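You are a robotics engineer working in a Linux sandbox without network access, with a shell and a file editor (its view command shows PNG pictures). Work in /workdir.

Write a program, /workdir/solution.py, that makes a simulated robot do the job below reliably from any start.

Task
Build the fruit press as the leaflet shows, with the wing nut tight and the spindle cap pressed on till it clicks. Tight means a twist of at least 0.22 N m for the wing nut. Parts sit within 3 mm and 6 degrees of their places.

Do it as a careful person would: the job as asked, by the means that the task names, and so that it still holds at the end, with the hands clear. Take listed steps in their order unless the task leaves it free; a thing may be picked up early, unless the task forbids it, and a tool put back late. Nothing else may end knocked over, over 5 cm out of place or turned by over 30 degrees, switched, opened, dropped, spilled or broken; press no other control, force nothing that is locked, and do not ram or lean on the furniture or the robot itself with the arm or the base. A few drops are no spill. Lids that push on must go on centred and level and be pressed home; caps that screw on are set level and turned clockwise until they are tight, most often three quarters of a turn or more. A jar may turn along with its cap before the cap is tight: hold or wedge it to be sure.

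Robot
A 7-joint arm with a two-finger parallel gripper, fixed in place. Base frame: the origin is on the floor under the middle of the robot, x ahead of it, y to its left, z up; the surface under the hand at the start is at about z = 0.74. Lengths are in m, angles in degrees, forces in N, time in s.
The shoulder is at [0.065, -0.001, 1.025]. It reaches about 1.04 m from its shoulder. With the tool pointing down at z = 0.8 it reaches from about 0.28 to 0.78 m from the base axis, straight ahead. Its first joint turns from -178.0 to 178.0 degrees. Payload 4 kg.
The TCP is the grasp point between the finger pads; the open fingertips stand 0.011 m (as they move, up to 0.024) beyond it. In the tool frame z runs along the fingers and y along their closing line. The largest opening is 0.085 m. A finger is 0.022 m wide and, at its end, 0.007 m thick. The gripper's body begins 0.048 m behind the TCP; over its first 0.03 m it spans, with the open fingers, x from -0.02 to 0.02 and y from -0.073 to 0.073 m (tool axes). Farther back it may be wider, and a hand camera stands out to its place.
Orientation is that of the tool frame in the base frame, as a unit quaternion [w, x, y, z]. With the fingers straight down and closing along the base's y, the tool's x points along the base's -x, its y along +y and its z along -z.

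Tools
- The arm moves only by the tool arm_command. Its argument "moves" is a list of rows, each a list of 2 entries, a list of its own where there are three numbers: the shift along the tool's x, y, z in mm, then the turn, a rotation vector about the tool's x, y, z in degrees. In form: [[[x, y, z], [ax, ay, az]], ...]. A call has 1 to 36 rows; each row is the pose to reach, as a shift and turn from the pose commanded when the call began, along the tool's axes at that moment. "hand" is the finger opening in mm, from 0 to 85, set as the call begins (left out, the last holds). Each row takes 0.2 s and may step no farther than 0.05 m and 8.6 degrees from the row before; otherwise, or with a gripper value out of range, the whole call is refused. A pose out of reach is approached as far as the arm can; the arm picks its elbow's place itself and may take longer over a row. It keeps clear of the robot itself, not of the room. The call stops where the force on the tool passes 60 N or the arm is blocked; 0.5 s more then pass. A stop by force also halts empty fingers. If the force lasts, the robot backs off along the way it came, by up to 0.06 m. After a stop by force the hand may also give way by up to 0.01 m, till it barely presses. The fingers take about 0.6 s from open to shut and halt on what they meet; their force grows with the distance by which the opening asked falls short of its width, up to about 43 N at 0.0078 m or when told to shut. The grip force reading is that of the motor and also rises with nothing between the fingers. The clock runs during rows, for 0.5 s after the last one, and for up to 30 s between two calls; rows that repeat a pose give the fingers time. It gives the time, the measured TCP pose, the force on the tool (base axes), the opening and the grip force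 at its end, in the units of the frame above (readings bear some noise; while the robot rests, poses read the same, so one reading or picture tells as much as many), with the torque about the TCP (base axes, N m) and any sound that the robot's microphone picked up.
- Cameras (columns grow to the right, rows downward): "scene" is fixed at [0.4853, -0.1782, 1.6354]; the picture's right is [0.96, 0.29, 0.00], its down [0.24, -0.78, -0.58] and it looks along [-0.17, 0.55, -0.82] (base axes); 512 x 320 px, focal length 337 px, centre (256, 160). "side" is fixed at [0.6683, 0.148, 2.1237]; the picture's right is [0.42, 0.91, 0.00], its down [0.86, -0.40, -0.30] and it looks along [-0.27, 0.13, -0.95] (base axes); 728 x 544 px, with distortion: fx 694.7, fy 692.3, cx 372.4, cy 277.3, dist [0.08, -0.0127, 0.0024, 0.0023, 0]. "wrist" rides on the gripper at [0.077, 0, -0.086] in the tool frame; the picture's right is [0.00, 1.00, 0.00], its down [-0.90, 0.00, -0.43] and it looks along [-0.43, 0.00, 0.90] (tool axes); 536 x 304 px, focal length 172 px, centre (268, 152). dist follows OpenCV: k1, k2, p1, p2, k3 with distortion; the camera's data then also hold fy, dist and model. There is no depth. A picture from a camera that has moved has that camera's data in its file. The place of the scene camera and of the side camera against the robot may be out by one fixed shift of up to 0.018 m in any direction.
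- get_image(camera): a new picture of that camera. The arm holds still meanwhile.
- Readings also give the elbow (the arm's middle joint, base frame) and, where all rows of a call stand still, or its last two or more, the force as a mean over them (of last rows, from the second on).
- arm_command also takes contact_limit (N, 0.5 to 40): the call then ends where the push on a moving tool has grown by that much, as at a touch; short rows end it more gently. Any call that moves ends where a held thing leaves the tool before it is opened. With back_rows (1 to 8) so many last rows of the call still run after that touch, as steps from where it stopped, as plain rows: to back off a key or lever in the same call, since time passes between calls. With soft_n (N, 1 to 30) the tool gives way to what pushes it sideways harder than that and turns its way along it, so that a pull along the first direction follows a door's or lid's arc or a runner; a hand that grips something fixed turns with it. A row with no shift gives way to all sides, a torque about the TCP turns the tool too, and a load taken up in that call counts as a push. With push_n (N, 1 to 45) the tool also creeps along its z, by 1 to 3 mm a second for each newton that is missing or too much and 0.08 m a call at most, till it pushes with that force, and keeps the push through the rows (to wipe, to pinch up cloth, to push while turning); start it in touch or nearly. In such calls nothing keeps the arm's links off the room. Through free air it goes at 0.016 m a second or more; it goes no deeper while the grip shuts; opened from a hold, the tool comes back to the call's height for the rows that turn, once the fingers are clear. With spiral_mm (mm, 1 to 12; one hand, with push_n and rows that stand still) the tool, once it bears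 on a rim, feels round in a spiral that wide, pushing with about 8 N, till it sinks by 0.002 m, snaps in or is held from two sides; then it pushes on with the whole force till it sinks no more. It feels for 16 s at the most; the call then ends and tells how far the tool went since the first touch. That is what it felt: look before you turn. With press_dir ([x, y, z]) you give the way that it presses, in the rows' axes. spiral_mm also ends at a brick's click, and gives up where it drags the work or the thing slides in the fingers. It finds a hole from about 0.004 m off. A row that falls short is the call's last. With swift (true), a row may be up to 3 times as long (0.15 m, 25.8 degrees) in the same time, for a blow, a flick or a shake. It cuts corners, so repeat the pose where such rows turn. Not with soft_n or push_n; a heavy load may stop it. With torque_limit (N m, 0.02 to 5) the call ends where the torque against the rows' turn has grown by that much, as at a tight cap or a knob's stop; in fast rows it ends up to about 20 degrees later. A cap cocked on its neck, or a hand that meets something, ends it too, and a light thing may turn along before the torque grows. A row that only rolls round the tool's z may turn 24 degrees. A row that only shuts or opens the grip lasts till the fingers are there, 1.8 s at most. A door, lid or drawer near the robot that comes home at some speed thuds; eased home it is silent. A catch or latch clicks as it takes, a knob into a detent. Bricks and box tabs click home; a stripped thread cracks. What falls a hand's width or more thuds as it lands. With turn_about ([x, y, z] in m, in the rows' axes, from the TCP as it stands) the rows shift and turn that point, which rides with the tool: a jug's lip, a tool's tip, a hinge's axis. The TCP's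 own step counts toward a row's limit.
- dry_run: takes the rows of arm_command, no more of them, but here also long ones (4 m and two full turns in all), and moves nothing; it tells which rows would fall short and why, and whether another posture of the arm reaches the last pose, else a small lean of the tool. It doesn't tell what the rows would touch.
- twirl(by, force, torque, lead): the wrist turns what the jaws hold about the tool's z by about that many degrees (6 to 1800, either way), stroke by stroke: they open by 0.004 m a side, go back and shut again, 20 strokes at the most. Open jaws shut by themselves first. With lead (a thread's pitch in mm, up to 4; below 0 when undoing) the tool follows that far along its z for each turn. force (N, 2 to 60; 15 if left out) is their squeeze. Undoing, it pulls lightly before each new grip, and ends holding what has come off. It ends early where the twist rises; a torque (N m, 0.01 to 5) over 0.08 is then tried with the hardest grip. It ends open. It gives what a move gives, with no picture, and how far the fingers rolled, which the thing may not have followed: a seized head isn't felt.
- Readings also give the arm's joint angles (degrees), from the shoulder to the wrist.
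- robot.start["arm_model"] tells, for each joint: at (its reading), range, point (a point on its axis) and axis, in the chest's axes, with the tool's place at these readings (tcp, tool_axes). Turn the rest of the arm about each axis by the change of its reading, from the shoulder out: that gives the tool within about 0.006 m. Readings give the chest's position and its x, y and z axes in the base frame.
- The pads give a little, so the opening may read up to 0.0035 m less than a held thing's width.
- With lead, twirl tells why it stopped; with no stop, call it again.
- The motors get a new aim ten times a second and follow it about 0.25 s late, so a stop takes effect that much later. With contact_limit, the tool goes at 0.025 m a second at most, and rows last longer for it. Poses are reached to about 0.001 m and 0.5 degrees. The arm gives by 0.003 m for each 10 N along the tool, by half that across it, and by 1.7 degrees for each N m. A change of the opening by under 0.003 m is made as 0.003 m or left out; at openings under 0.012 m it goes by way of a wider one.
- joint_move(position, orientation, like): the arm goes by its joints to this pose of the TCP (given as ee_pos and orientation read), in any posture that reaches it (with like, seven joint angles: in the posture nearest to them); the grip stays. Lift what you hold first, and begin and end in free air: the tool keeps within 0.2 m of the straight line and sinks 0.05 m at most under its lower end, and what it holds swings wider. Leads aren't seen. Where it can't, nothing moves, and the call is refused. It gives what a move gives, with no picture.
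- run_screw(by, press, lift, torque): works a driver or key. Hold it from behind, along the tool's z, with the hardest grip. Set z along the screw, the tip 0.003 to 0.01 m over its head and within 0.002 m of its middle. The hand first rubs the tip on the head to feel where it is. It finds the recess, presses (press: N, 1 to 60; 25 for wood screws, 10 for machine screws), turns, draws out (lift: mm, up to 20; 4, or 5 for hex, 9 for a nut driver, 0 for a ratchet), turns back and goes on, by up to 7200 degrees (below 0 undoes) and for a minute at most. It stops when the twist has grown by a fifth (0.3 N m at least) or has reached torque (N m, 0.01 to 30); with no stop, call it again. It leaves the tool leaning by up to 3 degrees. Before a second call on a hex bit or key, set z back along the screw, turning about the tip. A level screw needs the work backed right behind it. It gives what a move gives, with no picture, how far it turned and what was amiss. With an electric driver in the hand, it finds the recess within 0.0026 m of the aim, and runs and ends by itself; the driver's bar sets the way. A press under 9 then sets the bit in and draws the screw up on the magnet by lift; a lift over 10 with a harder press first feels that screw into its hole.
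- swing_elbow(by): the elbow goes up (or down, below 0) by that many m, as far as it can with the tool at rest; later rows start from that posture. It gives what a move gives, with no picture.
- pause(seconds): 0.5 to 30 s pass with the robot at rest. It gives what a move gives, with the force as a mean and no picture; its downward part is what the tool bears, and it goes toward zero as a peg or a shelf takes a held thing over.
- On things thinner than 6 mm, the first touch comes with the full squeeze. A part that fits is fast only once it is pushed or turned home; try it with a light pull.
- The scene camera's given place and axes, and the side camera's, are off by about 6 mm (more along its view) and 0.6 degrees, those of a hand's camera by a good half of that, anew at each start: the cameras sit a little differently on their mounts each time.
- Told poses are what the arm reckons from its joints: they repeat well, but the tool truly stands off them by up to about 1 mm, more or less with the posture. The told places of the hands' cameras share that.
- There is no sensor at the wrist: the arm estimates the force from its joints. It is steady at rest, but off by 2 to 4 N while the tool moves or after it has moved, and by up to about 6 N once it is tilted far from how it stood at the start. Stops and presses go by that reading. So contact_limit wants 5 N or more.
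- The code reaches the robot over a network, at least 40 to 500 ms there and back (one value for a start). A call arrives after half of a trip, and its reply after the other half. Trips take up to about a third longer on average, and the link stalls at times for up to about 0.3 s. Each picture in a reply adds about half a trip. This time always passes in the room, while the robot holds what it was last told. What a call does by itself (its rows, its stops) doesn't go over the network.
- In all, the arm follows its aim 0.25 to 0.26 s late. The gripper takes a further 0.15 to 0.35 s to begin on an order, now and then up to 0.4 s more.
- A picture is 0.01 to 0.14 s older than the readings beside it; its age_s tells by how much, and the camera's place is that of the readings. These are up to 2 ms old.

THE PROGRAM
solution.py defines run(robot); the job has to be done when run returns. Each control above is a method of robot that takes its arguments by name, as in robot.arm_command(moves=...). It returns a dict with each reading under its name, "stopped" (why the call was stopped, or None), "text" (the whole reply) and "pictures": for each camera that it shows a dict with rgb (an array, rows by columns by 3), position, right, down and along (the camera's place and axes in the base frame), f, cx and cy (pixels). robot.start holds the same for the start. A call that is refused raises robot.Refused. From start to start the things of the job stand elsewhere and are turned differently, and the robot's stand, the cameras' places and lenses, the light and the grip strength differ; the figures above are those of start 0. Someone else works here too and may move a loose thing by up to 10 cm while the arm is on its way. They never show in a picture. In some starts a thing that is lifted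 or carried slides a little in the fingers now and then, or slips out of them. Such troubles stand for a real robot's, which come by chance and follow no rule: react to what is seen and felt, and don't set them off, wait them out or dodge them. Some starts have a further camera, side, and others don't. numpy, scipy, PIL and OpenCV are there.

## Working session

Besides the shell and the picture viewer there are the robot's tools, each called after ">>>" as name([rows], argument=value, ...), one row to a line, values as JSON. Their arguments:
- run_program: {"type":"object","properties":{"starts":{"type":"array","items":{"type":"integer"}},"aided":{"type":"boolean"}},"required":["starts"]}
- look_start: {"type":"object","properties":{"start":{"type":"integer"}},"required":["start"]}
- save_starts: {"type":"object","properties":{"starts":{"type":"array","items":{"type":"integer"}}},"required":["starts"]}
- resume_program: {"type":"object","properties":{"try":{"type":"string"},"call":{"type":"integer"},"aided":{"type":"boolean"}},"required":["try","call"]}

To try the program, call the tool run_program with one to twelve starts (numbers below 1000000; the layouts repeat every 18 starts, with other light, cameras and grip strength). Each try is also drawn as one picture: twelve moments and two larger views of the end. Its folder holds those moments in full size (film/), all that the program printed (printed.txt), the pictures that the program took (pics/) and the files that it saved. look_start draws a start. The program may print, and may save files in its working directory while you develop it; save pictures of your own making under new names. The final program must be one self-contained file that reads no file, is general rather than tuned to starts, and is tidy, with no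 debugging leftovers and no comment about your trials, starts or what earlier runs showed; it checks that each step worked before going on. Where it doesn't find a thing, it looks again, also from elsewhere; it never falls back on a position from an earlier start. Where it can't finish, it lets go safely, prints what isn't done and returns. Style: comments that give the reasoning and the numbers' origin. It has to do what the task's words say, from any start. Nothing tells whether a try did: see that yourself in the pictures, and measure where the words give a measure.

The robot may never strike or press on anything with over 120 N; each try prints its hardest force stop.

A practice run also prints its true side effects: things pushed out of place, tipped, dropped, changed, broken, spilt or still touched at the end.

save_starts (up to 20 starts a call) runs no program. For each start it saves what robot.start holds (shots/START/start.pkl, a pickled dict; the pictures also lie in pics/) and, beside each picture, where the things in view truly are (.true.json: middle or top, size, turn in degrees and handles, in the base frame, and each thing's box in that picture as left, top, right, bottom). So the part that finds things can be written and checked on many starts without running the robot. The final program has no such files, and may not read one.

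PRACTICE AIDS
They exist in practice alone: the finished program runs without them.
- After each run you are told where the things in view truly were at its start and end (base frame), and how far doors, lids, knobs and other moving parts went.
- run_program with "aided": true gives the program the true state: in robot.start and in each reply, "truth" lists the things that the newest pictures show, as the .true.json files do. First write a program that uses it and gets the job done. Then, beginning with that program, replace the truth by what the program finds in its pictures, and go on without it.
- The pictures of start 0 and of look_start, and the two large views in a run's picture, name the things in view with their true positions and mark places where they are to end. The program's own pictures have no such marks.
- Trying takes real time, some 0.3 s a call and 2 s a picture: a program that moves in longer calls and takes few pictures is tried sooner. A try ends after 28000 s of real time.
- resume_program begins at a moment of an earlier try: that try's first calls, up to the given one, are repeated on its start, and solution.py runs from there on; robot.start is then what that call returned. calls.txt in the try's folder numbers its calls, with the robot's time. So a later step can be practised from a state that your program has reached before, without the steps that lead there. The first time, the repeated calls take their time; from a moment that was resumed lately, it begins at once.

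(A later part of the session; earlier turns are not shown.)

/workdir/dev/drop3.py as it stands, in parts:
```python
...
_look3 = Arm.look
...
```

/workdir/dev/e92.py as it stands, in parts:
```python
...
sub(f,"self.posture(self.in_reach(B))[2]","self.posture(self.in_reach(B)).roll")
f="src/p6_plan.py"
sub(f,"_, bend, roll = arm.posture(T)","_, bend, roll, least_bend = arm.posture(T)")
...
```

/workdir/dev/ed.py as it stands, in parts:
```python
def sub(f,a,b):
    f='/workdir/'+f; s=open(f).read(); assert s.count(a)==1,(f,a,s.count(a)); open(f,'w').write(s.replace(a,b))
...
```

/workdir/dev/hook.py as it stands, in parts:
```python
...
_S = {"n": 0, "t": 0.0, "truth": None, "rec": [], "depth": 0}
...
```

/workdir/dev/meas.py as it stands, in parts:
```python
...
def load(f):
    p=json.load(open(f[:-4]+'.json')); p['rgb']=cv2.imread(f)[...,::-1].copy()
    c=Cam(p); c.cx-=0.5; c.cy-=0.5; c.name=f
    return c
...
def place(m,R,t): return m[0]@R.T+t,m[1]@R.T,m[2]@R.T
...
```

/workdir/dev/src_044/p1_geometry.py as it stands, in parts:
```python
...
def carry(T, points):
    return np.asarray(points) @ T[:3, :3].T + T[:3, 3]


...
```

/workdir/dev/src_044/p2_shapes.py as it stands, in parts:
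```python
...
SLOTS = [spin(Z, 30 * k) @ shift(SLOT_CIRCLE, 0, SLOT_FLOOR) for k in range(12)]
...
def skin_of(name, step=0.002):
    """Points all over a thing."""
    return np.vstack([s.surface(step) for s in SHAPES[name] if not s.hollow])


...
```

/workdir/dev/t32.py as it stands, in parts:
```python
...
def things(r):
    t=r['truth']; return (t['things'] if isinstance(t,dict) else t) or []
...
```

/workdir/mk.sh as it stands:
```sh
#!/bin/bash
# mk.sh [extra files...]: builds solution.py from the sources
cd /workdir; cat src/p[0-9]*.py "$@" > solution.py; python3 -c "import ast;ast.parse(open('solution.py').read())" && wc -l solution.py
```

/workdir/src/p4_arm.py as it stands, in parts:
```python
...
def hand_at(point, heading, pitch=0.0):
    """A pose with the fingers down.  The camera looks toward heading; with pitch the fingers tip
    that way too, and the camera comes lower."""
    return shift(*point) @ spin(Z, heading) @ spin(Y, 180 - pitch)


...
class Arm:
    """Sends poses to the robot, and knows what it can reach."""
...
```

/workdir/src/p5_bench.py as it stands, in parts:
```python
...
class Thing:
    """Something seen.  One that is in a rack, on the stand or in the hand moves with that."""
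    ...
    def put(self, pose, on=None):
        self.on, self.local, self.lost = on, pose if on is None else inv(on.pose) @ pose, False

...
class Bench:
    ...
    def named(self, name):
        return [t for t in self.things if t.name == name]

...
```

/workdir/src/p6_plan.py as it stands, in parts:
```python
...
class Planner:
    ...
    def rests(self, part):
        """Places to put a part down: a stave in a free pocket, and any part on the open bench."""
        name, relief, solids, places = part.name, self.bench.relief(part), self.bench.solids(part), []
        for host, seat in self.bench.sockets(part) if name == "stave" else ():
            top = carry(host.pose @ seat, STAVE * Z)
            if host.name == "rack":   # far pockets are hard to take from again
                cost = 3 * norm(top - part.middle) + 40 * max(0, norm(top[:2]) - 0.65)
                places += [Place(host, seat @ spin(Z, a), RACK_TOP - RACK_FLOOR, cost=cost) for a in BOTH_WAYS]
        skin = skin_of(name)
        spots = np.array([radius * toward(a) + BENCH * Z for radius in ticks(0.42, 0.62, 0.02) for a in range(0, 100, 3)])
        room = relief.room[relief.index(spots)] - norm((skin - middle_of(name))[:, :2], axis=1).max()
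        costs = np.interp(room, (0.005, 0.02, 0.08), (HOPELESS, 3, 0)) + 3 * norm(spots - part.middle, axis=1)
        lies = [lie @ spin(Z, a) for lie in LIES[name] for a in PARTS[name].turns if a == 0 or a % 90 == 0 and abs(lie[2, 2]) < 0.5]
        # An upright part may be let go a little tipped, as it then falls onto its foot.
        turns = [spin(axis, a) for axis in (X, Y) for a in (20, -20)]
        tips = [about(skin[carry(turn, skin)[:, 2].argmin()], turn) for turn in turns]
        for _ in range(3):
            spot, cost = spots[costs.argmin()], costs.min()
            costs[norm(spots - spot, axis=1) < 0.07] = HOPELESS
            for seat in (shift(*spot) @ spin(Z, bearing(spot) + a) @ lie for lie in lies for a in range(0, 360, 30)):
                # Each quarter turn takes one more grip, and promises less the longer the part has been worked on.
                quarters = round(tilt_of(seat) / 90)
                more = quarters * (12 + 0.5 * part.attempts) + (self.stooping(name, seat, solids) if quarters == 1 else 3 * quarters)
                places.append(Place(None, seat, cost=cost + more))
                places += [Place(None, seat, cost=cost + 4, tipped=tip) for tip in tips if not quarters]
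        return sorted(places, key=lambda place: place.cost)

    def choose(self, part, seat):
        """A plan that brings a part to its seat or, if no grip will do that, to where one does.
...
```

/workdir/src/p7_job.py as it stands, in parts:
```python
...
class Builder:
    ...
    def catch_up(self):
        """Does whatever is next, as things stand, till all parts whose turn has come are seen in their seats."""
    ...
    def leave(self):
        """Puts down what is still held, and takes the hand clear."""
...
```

```bash
cd /workdir; grep -l "arm was blocked" runs/*/log.txt | tr '\n' ' '; echo; grep -h -o "stopped in row [0-9]*: .*" runs/0[3-5]*/log.txt | sed -E 's/row [0-9]+/row/; s/[0-9.]+/N/g' | cut -c1-70 | sort | uniq -c; grep -c "ran into" runs/0[2-5]*/log.txt | grep -v ":0"; sed -n 226p runs/052_start8023/calls.txt
```

```text
runs/023_start12/log.txt runs/023_start3/log.txt runs/025_start22/log.txt runs/052_start8023/log.txt 
      1 stopped in row: it sank and bears again, or is held from t']
      1 stopped in row: the arm was blocked (arm near the robot's"]
     11 stopped in row: the force on the tool changed by as much ']
    302 stopped in row: the force on the tool changed by as much a']
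      1 stopped in row: the held thing left the tool; the command']
     19 stopped in row: the held thing left the tool; the commande']
     21 stopped in row: the torque grew by the amount asked; the ']
     73 stopped in row: the torque grew by the amount asked; the c']
runs/023_start12/log.txt:24
runs/023_start3/log.txt:15
runs/025_start22/log.txt:5
runs/052_start8023/log.txt:1
226 504.5 s arm_command
```

View /workdir/start0/pics/000_side.png

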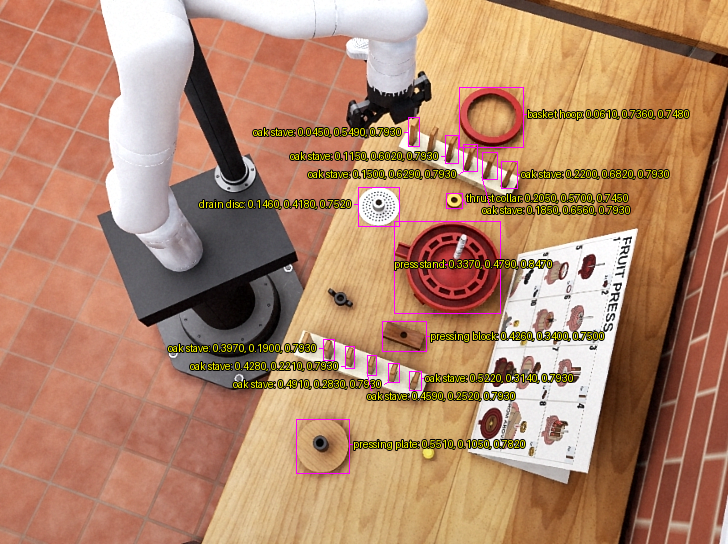

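```bash
cd /workdir/dev; python3 - <<'E'
from ed import *
sub("src/p6_plan.py","quarters * (12 + 0.5 * part.attempts)","quarters * (10.5 + part.attempts)")
E
cat > nopen.py <<'E'
_post = Arm.posture
Arm.posture = lambda self, T: _post(self, T)._replace(least_bend=90)
def _look5(self):
    if _S["n"] > 260: raise _Over
    return _look3(self)
Arm.look = _look5
E
cd ..; ./mk.sh dev/hook.py dev/drop3.py dev/nopen.py
```

```text
2295 solution.py
```

>>> run_program(starts=[8012])

```text
start 8012: the program ran to its end; ended at 431 s after 196 calls; force stops 0; side effects: none; picture: runs/053_start8012/film.png
truly, at the start (base frame, m): press stand middle [0.435, 0.518, 0.847], turned -46.0 degrees; drain disc middle [0.259, 0.429, 0.752], turned 148.0 degrees; pressing plate middle [0.67, 0.153, 0.782], turned -28.0 degrees; basket hoop middle [0.08, 0.732, 0.748], turned 110.0 degrees; pressing block middle [0.598, 0.456, 0.75], turned -15.0 degrees; thrust collar middle [0.339, 0.637, 0.745], turned 16.0 degrees; oak stave middle [0.307, 0.718, 0.793], turned -45.0 degrees; oak stave middle [0.687, 0.358, 0.793], turned -46.0 degrees; oak stave middle [0.214, 0.624, 0.793], turned -45.0 degrees; oak stave middle [0.592, 0.266, 0.793], turned -46.0 degrees; oak stave middle [0.719, 0.388, 0.793], turned -46.0 degrees; oak stave middle [0.245, 0.656, 0.793], turned -45.0 degrees; oak stave middle [0.624, 0.296, 0.793], turned -46.0 degrees; oak stave middle [0.152, 0.562, 0.793], turned -45.0 degrees; oak stave middle [0.276, 0.687, 0.793], turned -45.0 degrees; oak stave middle [0.655, 0.327, 0.793], turned -46.0 degrees
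truly, at the end (base frame, m): press stand middle [0.435, 0.518, 0.847], turned -46.0 degrees; drain disc middle [0.445, 0.527, 0.794], turned 132.0 degrees; pressing plate middle [0.67, 0.153, 0.782], turned -28.0 degrees; basket hoop middle [0.08, 0.732, 0.748], turned 110.0 degrees; pressing block middle [0.598, 0.456, 0.75], turned -15.0 degrees; thrust collar middle [0.339, 0.637, 0.745], turned 16.0 degrees; oak stave middle [0.403, 0.487, 0.829], turned -45.0 degrees; oak stave middle [0.486, 0.567, 0.829], turned -45.0 degrees; oak stave middle [0.404, 0.569, 0.829], turned -136.0 degrees; oak stave middle [0.485, 0.485, 0.829], turned -136.0 degrees; oak stave middle [0.428, 0.471, 0.829], turned -16.0 degrees; oak stave middle [0.431, 0.583, 0.829], turned 15.0 degrees; oak stave middle [0.501, 0.511, 0.829], turned -106.0 degrees; oak stave middle [0.389, 0.513, 0.829], turned -76.0 degrees; oak stave middle [0.461, 0.583, 0.829], turned -16.0 degrees; oak stave middle [0.501, 0.541, 0.829], turned -77.0 degrees
Stopped, as enough.  Not fitted: hoop, plate, block, collar, nut, cap
stave+23 
t 430
```

```bash
cd /workdir/dev; grep -l "_STATES" *.py | head; head -c 400 states.py; echo; cat mkstates.py 2>/dev/null | head -30
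```

```text
mkresume.py
resume.py
states.py

_STATES = _pickle.loads(__import__("base64").b64decode("gASVJgABAAAAAABdlCh9lCiMBHRvb2yUjBZudW1weS5fY29yZS5tdWx0aWFycmF5lIwMX3JlY29uc3RydWN0lJOUjAVudW1weZSMB25kYXJyYXmUk5RLAIWUQwFilIeUUpQoSwFLBEsEhpRoBowFZHR5cGWUk5SMAmY4lImIh5RSlChLA4wBPJROTk5K/////0r/////SwB0lGKJQ4A5Vg77pgruPzaiA86fC9a/ZGyfMDfKVL+DwMqhRbbbP9Lvakd+C9a/UxOVaJoK7r8oa+tWjI5xPx04Z0Rpb9w/vNdIyZzaZb+MRVoVWGJtv4OQ4Avr/++/E/JBz2bV7z8AAAA
```

```bash
cd /workdir/dev; cat mkresume.py; tail -5 resume.py
```

```text
# builds dev/resume.py: states of earlier tries at given calls, and a loop of forced drops
import pickle,base64,sys,glob,re,numpy as np
S=[]; EXTRA=[('026_start102',253,'nut')]
for run in sorted(glob.glob('/workdir/runs/026_start*')):
    k=int(run.split('start')[-1]); st=pickle.load(open('/workdir/shots/%d/start.pkl'%(k%18),'rb'))
    R={r['n']:r for r in pickle.load(open(run+'/rec.pkl','rb'))}; L=open(run+'/log.txt').read().split('\n'); out=[]
    seated=[l.split() for l in L if ' SEATED ' in l]
    for key,w in (('disc',seated[0]),('stave4',seated[4]),('stave8',seated[8]),('staves',seated[13]),('block',next(w for w in seated if w[3]=='block'))):
        r=R[int(w[0])]; S.append(dict(tool=r['tool'],things=r['things'],mount=r['mount'],model=st['arm_model'],chest=st['chest position'],key=key,first=next(x for x in R.values() if len(x['things'])>20)['things'])); out.append('%s:%s'%(key,w[0]))
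    print(k,*out)
for run,n,lost in EXTRA:
    k=int(run.split('start')[-1]); st=pickle.load(open('/workdir/shots/%d/start.pkl'%(k%18),'rb')); R={r['n']:r for r in pickle.load(open('/workdir/runs/'+run+'/rec.pkl','rb'))}; r=R[n]
    S.append(dict(tool=r['tool'],things=R[298]['things'],mount=r['mount'],model=st['arm_model'],chest=st['chest position'],key='x',lost=lost,first=next(x for x in R.values() if len(x['things'])>20)['things']))
open('/workdir/dev/states.py','w').write('\n_STATES = _pickle.loads(__import__("base64").b64decode("%s"))\n'%base64.b64encode(pickle.dumps(S)).decode())
                    if part.lost: b.things.remove(part)
                    if name not in ("stave", "collar"): return
    except _Over: say("RESULT CAPPED")
    finally: print(*_D["res"])
def _run(robot): _resumed(robot)
```

```bash
cd /workdir/dev; cat > mkjam.py <<'E'
import pickle,base64
st=pickle.load(open('/workdir/shots/%d/start.pkl'%(8012%18),'rb')); R={r['n']:r for r in pickle.load(open('/workdir/runs/047_start8012/rec.pkl','rb'))}
s=dict(things=R[155]['things'],mount=R[155]['mount'],model=st['arm_model'],chest=st['chest position'],first=next(x for x in R.values() if len(x['things'])>20)['things'])
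open('jam.py','w').write('''
_s = _pickle.loads(__import__("base64").b64decode("%s"))
def _run(robot):
    s = _s
    robot.start = dict(robot.start); robot.start.setdefault("arm_model", s["model"]); robot.start.setdefault("chest position", s["chest"])
    B = Builder(robot); b = _S["bench"] = B.bench; B.arm.mount = s["mount"]
    b.things = [Thing(t[0], t[1]) for t in s["things"]]
    for t, x in zip(b.things, s["things"]):
        if x[2] is not None: t.put(x[1], b.things[x[2]])
    b.stand = b.named("stand")[0]; b.ground = np.vstack([carry(t[1], skin_of(t[0], 0.02)) for t in s["first"]])
    part = next(t for t in b.named("stave") if t.on is None)
    B.jobs.append((part, min(SLOTS, key=lambda S: norm((b.stand.pose @ S)[:2, 3] - (0.431, 0.584)))))
    # the grip of call 157
    T = hand_at((0, 0, 0), 0); post = Arm.posture
    Arm.posture = lambda self, T: post(self, T)._replace(least_bend=90)
    pose, B.arm.roll = B.arm.roll, -56
    plan = B.planner.choose(part, B.jobs[0][1]); Arm.posture = post; B.arm.roll = pose
    part.put(B.arm.pose @ inv(plan.hold.tool), on=B.arm); B.arm.holding = B.arm.gap; B.arm.short = 0.039
    B.planner.failed.append(plan.place.pose @ plan.hold.tool)
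    try: B.catch_up(); print("ok")
    except Stuck as e: print(e); B.leave()
'''%base64.b64encode(pickle.dumps(s)).decode())
E
python3 mkjam.py; cd ..; ./mk.sh dev/hook.py dev/jam.py
```

```text
2271 solution.py
```

>>> resume_program(try="047_start8012", call=160)

```text
start 8012: the program ran to its end; ended at 449 s after 31 calls; force stops 0; side effects: none; picture: runs/054_start8012/film.png
truly, at the start (base frame, m): press stand middle [0.435, 0.518, 0.847], turned -46.0 degrees; drain disc middle [0.259, 0.429, 0.752], turned 148.0 degrees; pressing plate middle [0.67, 0.153, 0.782], turned -28.0 degrees; basket hoop middle [0.08, 0.732, 0.748], turned 110.0 degrees; pressing block middle [0.598, 0.456, 0.75], turned -15.0 degrees; thrust collar middle [0.339, 0.637, 0.745], turned 16.0 degrees; oak stave middle [0.307, 0.718, 0.793], turned -45.0 degrees; oak stave middle [0.687, 0.358, 0.793], turned -46.0 degrees; oak stave middle [0.214, 0.624, 0.793], turned -45.0 degrees; oak stave middle [0.592, 0.266, 0.793], turned -46.0 degrees; oak stave middle [0.719, 0.388, 0.793], turned -46.0 degrees; oak stave middle [0.245, 0.656, 0.793], turned -45.0 degrees; oak stave middle [0.624, 0.296, 0.793], turned -46.0 degrees; oak stave middle [0.152, 0.562, 0.793], turned -45.0 degrees; oak stave middle [0.276, 0.687, 0.793], turned -45.0 degrees; oak stave middle [0.655, 0.327, 0.793], turned -46.0 degrees
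truly, at the end (base frame, m): press stand middle [0.435, 0.518, 0.847], turned -46.0 degrees; drain disc middle [0.445, 0.528, 0.794], turned 128.0 degrees; pressing plate middle [0.67, 0.153, 0.782], turned -28.0 degrees; basket hoop middle [0.08, 0.732, 0.748], turned 110.0 degrees; pressing block middle [0.598, 0.456, 0.75], turned -15.0 degrees; thrust collar middle [0.339, 0.637, 0.745], turned 16.0 degrees; oak stave middle [0.307, 0.718, 0.793], turned -45.0 degrees; oak stave middle [0.486, 0.567, 0.829], turned -46.0 degrees; oak stave middle [0.214, 0.624, 0.793], turned -45.0 degrees; oak stave middle [0.485, 0.486, 0.829], turned -136.0 degrees; oak stave middle [0.719, 0.388, 0.793], turned -46.0 degrees; oak stave middle [0.431, 0.584, 0.829], turned 14.0 degrees; oak stave middle [0.5, 0.511, 0.829], turned -106.0 degrees; oak stave middle [0.152, 0.562, 0.793], turned -45.0 degrees; oak stave middle [0.461, 0.582, 0.829], turned -16.0 degrees; oak stave middle [0.501, 0.541, 0.829], turned -77.0 degrees
ok
t 448
```

```bash
cd /workdir; r=$(ls -d runs/* | tail -1); echo $r; cut -c1-240 $r/log.txt | head -40
```

```text
runs/054_start8012
  0   0.0 PLAN stave cost 9.6/3.9 pitch -50 w 22 slant 41 [0.395 0.547 0.801] -> rack [0.276 0.687 0.746] tilt 0 5.1s
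  1 364.6    send 21 None  [0.2382, 0.4382, 0.7769] err [0.1, -0.3, 0.3] 0.4 F [1.4, 1.7, -1.6] Tz -0.07 gap 0.0218 d0.451 j6 48/-36 j7 35/-131 j3 22 
  2 364.6  held stave 0.49 ([1.4, 0.1, -0.1], [-0.1, -0.6, -0.0]) [0.2833 0.4358 0.7559] 90.2 
  3 366.8    send 4 None {'contact_limit': 9} [0.2379, 0.4394, 0.7664] err [-0.2, 0.6, 3.6] 0.2 F [2.3, 0.4, 6.4] Tz -0.12 gap 0.0218 d0.452 j6 47/-35 j7 33/-132 j3 22 
  3 366.8  lowered stave short 1.0
  4 368.6    send 1 0.0338  [0.2379, 0.4394, 0.7665] err [-0.2, 0.6, 3.7] 0.3 F [2.7, 1.5, -1.2] Tz -0.12 gap 0.0339 d0.452 j6 47/-35 j7 33/-132 j3 22 
  5 370.0    send 2 None  [0.2375, 0.4389, 0.7835] err [-0.6, 0.1, 0.7] 0.2 F [2.0, 1.5, -1.3] Tz -0.07 gap 0.0339 d0.451 j6 48/-37 j7 35/-131 j3 21 
  5 370.0 PLAN stave cost 13.4/4.0 pitch -45 w 22 slant 45 [0.283 0.436 0.745] -> rack [0.245 0.656 0.746] tilt 0 6.2s
  5 370.0 UNWIND -37.2 0.0
  6 382.9    send 27 None  [0.2367, 0.4383, 1.1006] err [-1.4, -0.5, 0.6] 0.2 F [1.4, 2.4, -2.5] Tz -0.17 gap 0.0339 d0.549 j6 82/-82 j7 76/-104 j3 1 
  6 382.9 TROUBLE Missed the robot refused a move (it found no way there; nothing moved)
  7 384.6    send 1 0.0399  [0.2367, 0.4382, 1.1001] err [-1.4, -0.6, 0.1] 0.3 F [1.4, 2.2, -2.7] Tz -0.15 gap 0.0402 d0.548 j6 82/-82 j7 76/-104 j3 2 
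  7 384.6 PLAN stave cost 13.4/4.0 pitch -45 w 22 slant 45 [0.283 0.436 0.745] -> rack [0.245 0.656 0.746] tilt 0 6.2s
  7 384.6 UNWIND -81.9 0.0
  8 391.9    send 1 None  [0.2367, 0.4384, 1.1105] err [-1.4, -0.4, 0.5] 0.2 F [1.7, 1.7, -4.3] Tz -0.1 gap 0.0402 d0.554 j6 84/-83 j7 77/-103 j3 1 
  9 403.4 UNWOUND [66.8, 18.9, -1.5, 70.7, 0.3, 90.4, -0.2] 0.0402
 10 410.5    send 31 0.036  [0.2328, 0.4394, 0.7937] err [0.0, 0.6, -0.3] 0.2 F [2.7, 0.0, -2.3] Tz 0.1 gap 0.0359 d0.454 j6 54/59 j7 31/28 j3 -9 
 11 410.5  follow stave True share (0.6, 0.6) ([0.0, 0.9, 1.2], [-0.0, -0.0, -0.0]) [0.2821 0.437  0.745 ] 
 12 413.3    send 7 None {'contact_limit': 9} [0.2312, 0.4395, 0.7674] err [-0.4, -0.2, -0.4] 0.1 F [1.3, 1.4, -1.3] Tz -0.08 gap 0.0359 d0.456 j6 52/58 j7 28/25 j3 -9 
 13 414.7    send 1 0  [0.2313, 0.4394, 0.7677] err [-0.3, -0.3, -0.1] 0.1 F [1.3, 1.3, -1.3] Tz -0.07 gap 0.0218 d0.455 j6 52/58 j7 28/25 j3 -9 
 14 415.9    send 2 None  [0.2312, 0.4393, 0.792] err [-0.4, -0.4, 0.2] 0.1 F [0.9, 0.7, -2.7] Tz 0.0 gap 0.0218 d0.453 j6 53/59 j7 31/28 j3 -10 
 15 422.8    send 27 None  [0.2281, 0.6393, 0.871] err [-0.7, -0.4, 0.7] 0.3 F [0.3, 1.0, -0.1] Tz 0.08 gap 0.0218 d0.488 j6 29/14 j7 -118/-106 j3 26 
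 16 422.8  held stave 0.73 ([-0.6, 0.3, -0.4], [0.1, 0.3, -0.0]) [0.2445 0.6557 0.8199] 0.5 
 16 422.8  follow rack True share 0.89 ([-0.4, -0.1, 0.0], [0.0, 0.0, 0.0]) [0.2291 0.6398 0.751 ] 
 17 425.4    send 6 None {'contact_limit': 9} [0.2291, 0.6389, 0.8441] err [1.2, 0.2, 2.5] 0.2 F [-0.9, 0.3, 4.1] Tz 0.05 gap 0.0218 d0.484 j6 29/8 j7 -126/-113 j3 34 
 17 425.4  lowered stave short -0.5
 18 426.9    send 1 0.0338  [0.2284, 0.6387, 0.8417] err [0.5, -0.0, 0.1] 0.3 F [0.7, 0.0, -0.9] Tz 0.12 gap 0.0339 d0.484 j6 29/8 j7 -126/-113 j3 33 
 19 428.3    send 3 None  [0.2285, 0.6383, 0.8776] err [0.6, -0.4, -0.0] 0.3 F [1.1, 1.2, -0.9] Tz 0.12 gap 0.0339 d0.488 j6 29/15 j7 -116/-104 j3 25 
 19 428.3 PLAN stave cost 1.8/0.0 pitch 0 w 22 slant 0 [0.245 0.655 0.794] -> stand [0.431 0.584 0.782] tilt 0 0.3s
 20 431.6    send 9 0.036  [0.2512, 0.6618, 0.8839] err [0.2, 0.0, -0.0] 0.5 F [-0.1, -0.5, -0.6] Tz -0.01 gap 0.0371 d0.710 j6 87/88 j7 -29/-34 j3 -22 
 21 431.6  follow rack True share 0.86 ([0.5, 0.1, 0.0], [0.0, 0.0, -0.1]) [0.2294 0.6403 0.751 ] 
 21 431.6  follow stave True share 0.89 ([0.0, 0.1, 0.0], [0.0, -0.0, -0.0]) [0.245  0.6557 0.7935] 
 22 434.7    send 8 None {'contact_limit': 9} [0.252, 0.6622, 0.8508] err [0.6, 0.1, -0.2] 0.1 F [-0.1, 0.5, -0.1] Tz 0.07 gap 0.0367 d0.702 j6 81/82 j7 -29/-35 j3 -21 
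 23 436.1    send 1 0  [0.2518, 0.6621, 0.8505] err [0.4, 0.0, -0.5] 0.1 F [-0.3, 0.4, -0.1] Tz 0.08 gap 0.0218 d0.702 j6 81/82 j7 -29/-35 j3 -21 
 24 437.4    send 2 None  [0.2521, 0.662, 0.8755] err [0.7, -0.1, 0.5] 0.1 F [0.3, -1.2, -0.2] Tz -0.18 gap 0.0218 d0.707 j6 85/86 j7 -29/-35 j3 -21 
 25 441.9    send 16 None  [0.4291, 0.5927, 0.9117] err [0.4, -0.2, 1.1] 0.4 F [0.2, -0.2, -0.7] Tz -0.02 gap 0.0218 d0.724 j6 94/95 j7 46/41 j3 -25 
 26 441.9  held stave 0.83 ([-0.5, -0.4, -0.1], [-0.0, 0.2, -0.0]) [0.4321 0.5835 0.8546] 0.5 
 26 441.9  follow stand True share 0.71 ([-0.2, 0.2, 0.0], [0.0, 0.0, -0.0]) [0.4447 0.5278 0.8476] 
 27 444.9    send 7 None {'contact_limit': 9} [0.4276, 0.5933, 0.8864] err [0.2, -0.2, 2.7] 0.1 F [-0.8, -1.9, 2.6] Tz -0.07 gap 0.0218 d0.717 j6 89/90 j7 46/40 j3 -25 
 27 444.9  lowered stave short -0.3
```

```bash
cd /workdir; cp -r src dev/src_054; cat src/p1* src/p2*
```

```text
"""Builds the fruit press as its leaflet shows.

Order of the leaflet: drain disc, six staves on the side away from the spout, the other six,
hoop, pressing plate, block (across the spout's direction), thrust collar, wing nut, cap.

Everything is found with the wrist camera.  A sweep over the bench finds the parts by colour and
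shape; just before each grip and each insertion a close picture is matched to the parts' edges.
Grips and paths are chosen against a model of the hand, the arm's reach and all things seen.

Lengths are in m and angles in degrees.  Poses are 4 x 4 matrices in the base frame.
"""
import copy
import functools
from typing import NamedTuple

import cv2
import numpy as np
from numpy.linalg import inv, norm
from scipy.ndimage import distance_transform_edt
from scipy.optimize import linear_sum_assignment
from scipy.spatial import KDTree
from scipy.spatial.transform import Rotation

X, Y, Z = np.eye(3)


# ---------------------------------------------------------------------------------------- poses

def shift(x=0.0, y=0.0, z=0.0):
    T = np.eye(4)
    T[:3, 3] = x, y, z
    return T


def spin(axis, angle=1.0):
    T = np.eye(4)
    T[:3, :3] = cv2.Rodrigues(np.radians(angle) * np.asarray(axis, float))[0]
    return T


def about(point, T):
    """The motion T, made about a point instead of the origin."""
    return shift(*point) @ T @ shift(*-np.asarray(point))


def nudge(x):
    """A small motion from three shifts and a rotation vector."""
    return shift(*x[:3]) @ spin(x[3:6])


def nudges(x):
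    """The same for many rows of six at once."""
    T = np.tile(np.eye(4), (len(x), 1, 1))
    T[:, :3, :3], T[:, :3, 3] = Rotation.from_rotvec(x[:, 3:], degrees=True).as_matrix(), x[:, :3]
    return T


def raised(T, rise):
    return shift(z=rise) @ T


def carry(T, points):
    return np.asarray(points) @ T[:3, :3].T + T[:3, 3]


def turn_between(A, B):
    """Rotation vector from pose A to pose B, in A's axes."""
    return Rotation.from_matrix(A[:3, :3].T @ B[:3, :3]).as_rotvec(degrees=True)


def apart(A, B):
    return norm(A[:3, 3] - B[:3, 3])


def wrap(angle, period=360):
    return (angle + period / 2) % period - period / 2


def bearing(v):
    return np.degrees(np.arctan2(v[1], v[0]))


def toward(angle):
    return np.array([np.cos(np.radians(angle)), np.sin(np.radians(angle)), 0.0])


def tilt_of(T):
    return np.degrees(np.arccos(np.clip(T[2, 2], -1, 1)))


def tipping(a, b):
    """The shortest rotation vector that takes the unit vector a to b."""
    axis = np.cross(a, b)
    return axis / max(norm(axis), 1e-12) * np.degrees(np.arctan2(norm(axis), a @ b))


def first(items):
    return items[0]


def steps(low, high, step):
    """Middles of equal pieces, none longer than step, from low to high."""
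    n = max(1, int(np.ceil((high - low) / step)))
    return low + (np.arange(n) + 0.5) * (high - low) / n


def ticks(low, high, step):
    """Evenly spaced values from low to high, both included, no more than step apart."""
    return np.linspace(low, high, max(1, int(np.ceil(abs(high - low) / step - 1e-9))) + 1)


def grid(*axes):
    return np.stack(np.meshgrid(*axes, indexing="ij"), -1).reshape(-1, len(axes))


def circle(radius, z, step):
    a = steps(0, 2 * np.pi, min(0.5, step / max(radius, 1e-6)))
    return np.c_[radius * np.cos(a), radius * np.sin(a), np.full(len(a), z)]


# --------------------------------------------------------------------------------------- solids
# Things are lists of boxes and tubes.  The same solids give the edges to match in a picture,
# tell what hides what, and keep the hand off things.

class Solid:
    SKIN = 0.0003    # a solid must not hide its own edges, so rays meet it this much inside
    hollow = False   # a pocket or bore: only its mouth is seen, and it is in nothing's way

    def moved(self, T):
        other = copy.copy(self)
        other.set(T @ self.at)
        return other

    def set(self, at):
        self.at, self.back = at, inv(at)
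        extent = abs(at[:3, :3]) @ self.corner
        self.low, self.high = at[:3, 3] - extent, at[:3, 3] + extent

    def distance(self, points):
        q = self.outside(carry(self.back, points))
        return norm(np.maximum(q, 0), axis=-1) + np.minimum(q.max(-1), 0)

    def meets(self, eye, rays):
        """The multiple of each ray from the eye at which it enters the solid; inf if it misses."""
        rays = rays @ self.at[:3, :3]
        return self.entry(carry(self.back, eye), np.where(abs(rays) < 1e-9, 1e-9, rays))

    def edges(self, eye, step):
        points, along = self.local_edges(carry(self.back, eye), step)
        return carry(self.at, points), along @ self.at[:3, :3].T

    def surface(self, step):
        return carry(self.at, self.local_surface(step))


class Box(Solid):
    def __init__(self, size, at, colour=None, hollow=False):
        self.half = self.corner = np.array(size) / 2
        self.colour, self.hollow, self.bound = colour, hollow, norm(self.half)
        self.set(at)

    def outside(self, p):
        return abs(p) - self.half

    def entry(self, eye, rays):
        half = self.half - self.SKIN
        a, b = (-half - eye) / rays, (half - eye) / rays
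        enter = np.maximum(np.minimum(a, b).max(1), 0)
        return np.where(enter < np.maximum(a, b).min(1), enter, np.inf)

    def local_edges(self, eye, step):
        points, along = [], []
        for k, half in enumerate(self.half):
            axes = [[-h, h] for h in self.half]
            axes[k] = steps(-half + 0.0015, half - 0.0015, step)   # corners are blurred
            points.append(grid(*axes))
            along.append(np.tile(np.eye(3)[k], (len(points[-1]), 1)))
        points, along = np.vstack(points), np.vstack(along)
        keep = (points[:, 2] == self.half[2]) | (not self.hollow)
        return points[keep], along[keep]

    def local_surface(self, step):
        p = grid(*[ticks(-h, h, step) for h in self.half])
        return p[(abs(p) > self.half - 1e-9).any(1)]


class Tube(Solid):
    """A cylinder along z, with or without a bore."""

    def __init__(self, radius, low, high, colour=None, bore=0.0, hollow=False, at=shift()):
        self.radius, self.bore, self.half = radius, bore, (high - low) / 2
        self.colour, self.hollow, self.bound = colour, hollow, np.hypot(radius, self.half)
        self.corner = np.array([radius, radius, self.half])
        self.set(at @ shift(z=(low + high) / 2))

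    def outside(self, p):
        r = np.hypot(p[..., 0], p[..., 1])
        side = np.maximum(r - self.radius, self.bore - r) if self.bore else r - self.radius
        return np.stack([side, abs(p[..., 2]) - self.half], -1)

    def entry(self, eye, rays):
        def within(radius):
            a = (rays[:, :2] ** 2).sum(1)
            middle = -(rays[:, :2] @ eye[:2]) / a
            half = np.sqrt(np.maximum(middle ** 2 - (eye[:2] @ eye[:2] - radius ** 2) / a, 0))
            return middle - half, middle + half

        ends = (np.array([[-1], [1]]) * (self.half - self.SKIN) - eye[2]) / rays[:, 2]
        enter, leave = within(self.radius - self.SKIN)
        enter = np.maximum(np.maximum(enter, ends.min(0)), 0)
        open_from, open_to = within(self.bore + self.SKIN if self.bore else 0)
        enter = np.where((enter > open_from) & (enter < open_to), open_to, enter)
        return np.where(enter < np.minimum(leave, ends.max(0)), enter, np.inf)

    def local_edges(self, eye, step):
        rims = [(self.radius, self.half)]
        if not self.hollow:
            rims += [(self.radius, -self.half)] + [(self.bore, s * self.half) for s in (1, -1) if self.bore]
        points = np.vstack([circle(r, z, step) for r, z in rims])
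        along = np.cross(Z, points)
        along /= norm(along, axis=1)[:, None]
        if not self.hollow and norm(eye[:2]) > self.radius and self.half > 0.003:
            # the two lines where the side turns away from the eye
            opening = np.degrees(np.arccos(self.radius / norm(eye[:2])))
            heights = steps(-self.half + 0.0015, self.half - 0.0015, step)[:, None] * Z
            for side in (1, -1):
                points = np.vstack([points, self.radius * toward(bearing(eye) + side * opening) + heights])
                along = np.vstack([along, np.tile(Z, (len(heights), 1))])
        return points, along

    def local_surface(self, step):
        rings = [(r, z) for r in ticks(self.bore, self.radius, step) for z in (-self.half, self.half)]
        rings += [(self.radius, z) for z in ticks(-self.half, self.half, step)[1:-1]]
        return np.vstack([circle(r, z, step) for r, z in rings])


def placed(shape, T):
    return [solid.moved(T) for solid in shape]


def painted(shape):
    """The solids by whose colour a thing is known: the first, and those like it."""
    return [solid for solid in shape if solid.colour == shape[0].colour]


def in_sight(solids, eye, rays):
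    """The solids that may be met by a bundle of rays: those near the cone that holds it."""
    rays = rays / norm(rays, axis=1)[:, None]
    axis = rays.sum(0) / norm(rays.sum(0))
    cone = np.arccos((rays @ axis).min().clip(-1, 1))
    ways = np.array([s.at[:3, 3] - eye for s in solids]).reshape(-1, 3)
    far = norm(ways, axis=1)
    off = far * np.sin((np.arccos((ways @ axis / far).clip(-1, 1)) - cone).clip(0, np.pi / 2))
    return [s for s, miss in zip(solids, off) if miss < s.bound and not s.hollow]


def hidden(points, eye, solids):
    out = np.zeros(len(points), bool)
    for solid in in_sight(solids, eye, points - eye) if len(points) else ():
        out |= solid.meets(eye, points - eye) < 1
    return out


# ------------------------------------------------------------------------------ the press's kit
# Sizes were measured in close pictures and by touch.  Each thing's origin is the middle of its
# underside, with z up when it stands as it does in the press.

BENCH = 0.74
SLOT_CIRCLE, SLOT_MOUTH, SLOT_FLOOR = 0.058, 0.056, 0.042
BASKET_TOP, SPINDLE_TOP = 0.137, 0.215
STAVE = np.array([0.010, 0.022, 0.095])   # x is its thickness, which is radial in the press
RACK_PITCH, RACK_FLOOR, RACK_TOP = 0.044, 0.006, 0.022

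# Places of the staves in the stand's frame, whose -y is the spout.  The leaflet begins with
# the first six.
SLOTS = [spin(Z, 30 * k) @ shift(SLOT_CIRCLE, 0, SLOT_FLOOR) for k in range(12)]
POCKETS = [shift((k - 2.5) * RACK_PITCH, 0, RACK_FLOOR) for k in range(6)]


def socket(seat, depth=SLOT_MOUTH - SLOT_FLOOR):
    """The hole for a stave, with 0.5 mm of play all round."""
    return Box((0.011, 0.023, depth), seat @ shift(z=depth / 2), hollow=True)


def mouth(radius, at):
    """Where a bore opens, toward at's z."""
    return Tube(radius, -0.005, 0, hollow=True, at=at)


SHAPES = {
    "stand": [Tube(0.092, 0.030, 0.060, "red", bore=0.0885),
              Tube(0.0885, 0.030, 0.040, "red"),
              Tube(0.070, 0.040, SLOT_MOUTH, "red", bore=0.048),
              Box((0.024, 0.028, 0.012), shift(0, -0.106, 0.044), "red"),
              Tube(0.005, 0.040, SPINDLE_TOP)] + [socket(s) for s in SLOTS]
    + [Box((0.024, 0.024, 0.030), spin(Z, a) @ shift(0.076, 0, 0.015), "red") for a in (90, 210, 330)],
    "leaflet": [Box((0.330, 0.416, 0.004), shift(z=0.147) @ spin(Y, -60))],
    "rack": [Box((0.264, 0.053, RACK_TOP), shift(z=RACK_TOP / 2), "pale")] + [socket(p, RACK_TOP - RACK_FLOOR) for p in POCKETS],
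    "stave": [Box(STAVE - chamfer, shift(z=STAVE[2] / 2), "wood") for chamfer in ((0, 0, 0.003), (0.003, 0.003, 0))],
    "disc": [Tube(0.045, 0, 0.003, "pale"), Tube(0.012, 0.003, 0.024, "pale", bore=0.0065)],
    "hoop": [Tube(0.0688, 0, 0.016, "red", bore=0.065), Tube(0.0683, 0.013, 0.0165, "red", bore=0.0537)],
    "plate": [Tube(0.012, 0.015, 0.085, "black", bore=0.0065), Tube(0.050, 0, 0.015, "wood")],
    "block": [Box((0.080, 0.032, 0.020), shift(z=0.010), "wood"), mouth(0.0065, shift(z=0.020)), mouth(0.0065, spin(X, 180))],
    "collar": [Tube(0.016, 0, 0.010, "brass", bore=0.0065)],
    "nut": [Tube(0.012, 0, 0.016, "black", bore=0.0063)]
    + [Box((0.021, 0.007, 0.015), spin(Z, a) @ shift(0.020, 0, 0.014) @ spin(Y, -58), "black") for a in (0, 180)],
    "cap": [Tube(0.0105, 0, 0.0155, "yellow"), Tube(0.006, 0.019, 0.020, "yellow"), mouth(0.0055, spin(X, 180))],
}


@functools.cache
def skin_of(name, step=0.002):
    """Points all over a thing."""
    return np.vstack([s.surface(step) for s in SHAPES[name] if not s.hollow])


def middle_of(name):
    return (skin_of(name).min(0) + skin_of(name).max(0)) / 2


def lying(name, turn):
    """The pose of a thing turned like that, on a surface, with its middle over the origin."""
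    x, y, _ = carry(turn, middle_of(name))
    return shift(-x, -y, -carry(turn, skin_of(name))[:, 2].min()) @ turn


# The ways in which each part rests squarely on the bench.
UPRIGHT, ON_SIDE, ON_FACE, UPSIDE_DOWN = shift(), spin(X, 90), spin(Y, 90), spin(X, 180)
LIES = {name: [lying(name, turn) for turn in turns] for name, turns in {
    "stave": (ON_FACE, ON_SIDE), "disc": (UPRIGHT, UPSIDE_DOWN), "hoop": (UPRIGHT, ON_SIDE, UPSIDE_DOWN),
    "plate": (UPRIGHT,), "block": (UPRIGHT, ON_SIDE), "collar": (UPRIGHT, ON_SIDE),
    "nut": (UPRIGHT, ON_SIDE, UPSIDE_DOWN), "cap": (UPRIGHT, ON_SIDE, UPSIDE_DOWN)}.items()}


# ------------------------------------------------------------------------------------- the hand

CAMERA = np.array([0.077, 0, -0.086])   # in the tool frame


def fingertip(gap):
    """How far the tips stand beyond the TCP.  The fingers swing on links 57 mm long, which
    gives the stated 11 mm when open and 24 mm when shut."""
    return np.sqrt(0.0571 ** 2 - (gap / 2 - 0.0055) ** 2) - 0.0328


def hand_shape(gap):
    """The gripper, its camera and the wrist in the tool frame, as seen in the fixed cameras."""
    def box(x, y, z):
        return Box([b - a for a, b in (x, y, z)], shift(*[(a + b) / 2 for a, b in (x, y, z)]))

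    def link(a, b, width):
        run = np.subtract(b, a)
        at = shift(0, *np.add(a, b) / 2) @ spin(X, np.degrees(np.arctan2(run[1], run[0])))
        return Box((width, norm(run) + 0.008, 0.012), at)

    y, tip = gap / 2, fingertip(gap)
    swing = np.radians(40.4) - np.arcsin((y - 0.0055) / 0.0571)
    knee = 0.0306 + 0.0317 * np.cos(swing - 0.12), -0.0838 + 0.0317 * np.sin(swing - 0.12)
    finger = [box((-0.011, 0.011), (y, y + 0.007), (tip - 0.0375, tip)),
              box((-0.0065, 0.0065), (y + 0.007, y + 0.013), (tip - 0.0375, tip - 0.006)),
              link((y + 0.0072, tip - 0.0445), (y + 0.0251, tip - 0.051), 0.027),
              link((0.0127, -0.0773), (y + 0.0072, tip - 0.0445), 0.039),
              link((y + 0.0251, tip - 0.051), knee, 0.027),
              link((0.0306, -0.0838), knee, 0.027)]
    body = [box((-0.02, 0.02), (-0.02, 0.02), (-0.078, -0.048)),
            box((-0.03, 0.03), (-0.0375, 0.0375), (-0.096, -0.078)),
            Tube(0.0375, -0.140, -0.096), Tube(0.047, -0.355, -0.140),
            box((-0.054, -0.033), (-0.017, 0.017), (-0.125, -0.085)),
            box((0.0375, 0.079), (-0.045, 0.045), (-0.178, -0.128)),
            box((0.0675, 0.0975), (-0.022, 0.022), (-0.128, -0.083))]
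    return finger + placed(finger, spin(Z, 180)) + body


def hand_in_view(gap):
    """What of the hand its own camera sees: the fingers and the palm."""
    return hand_shape(gap)[:14]
```

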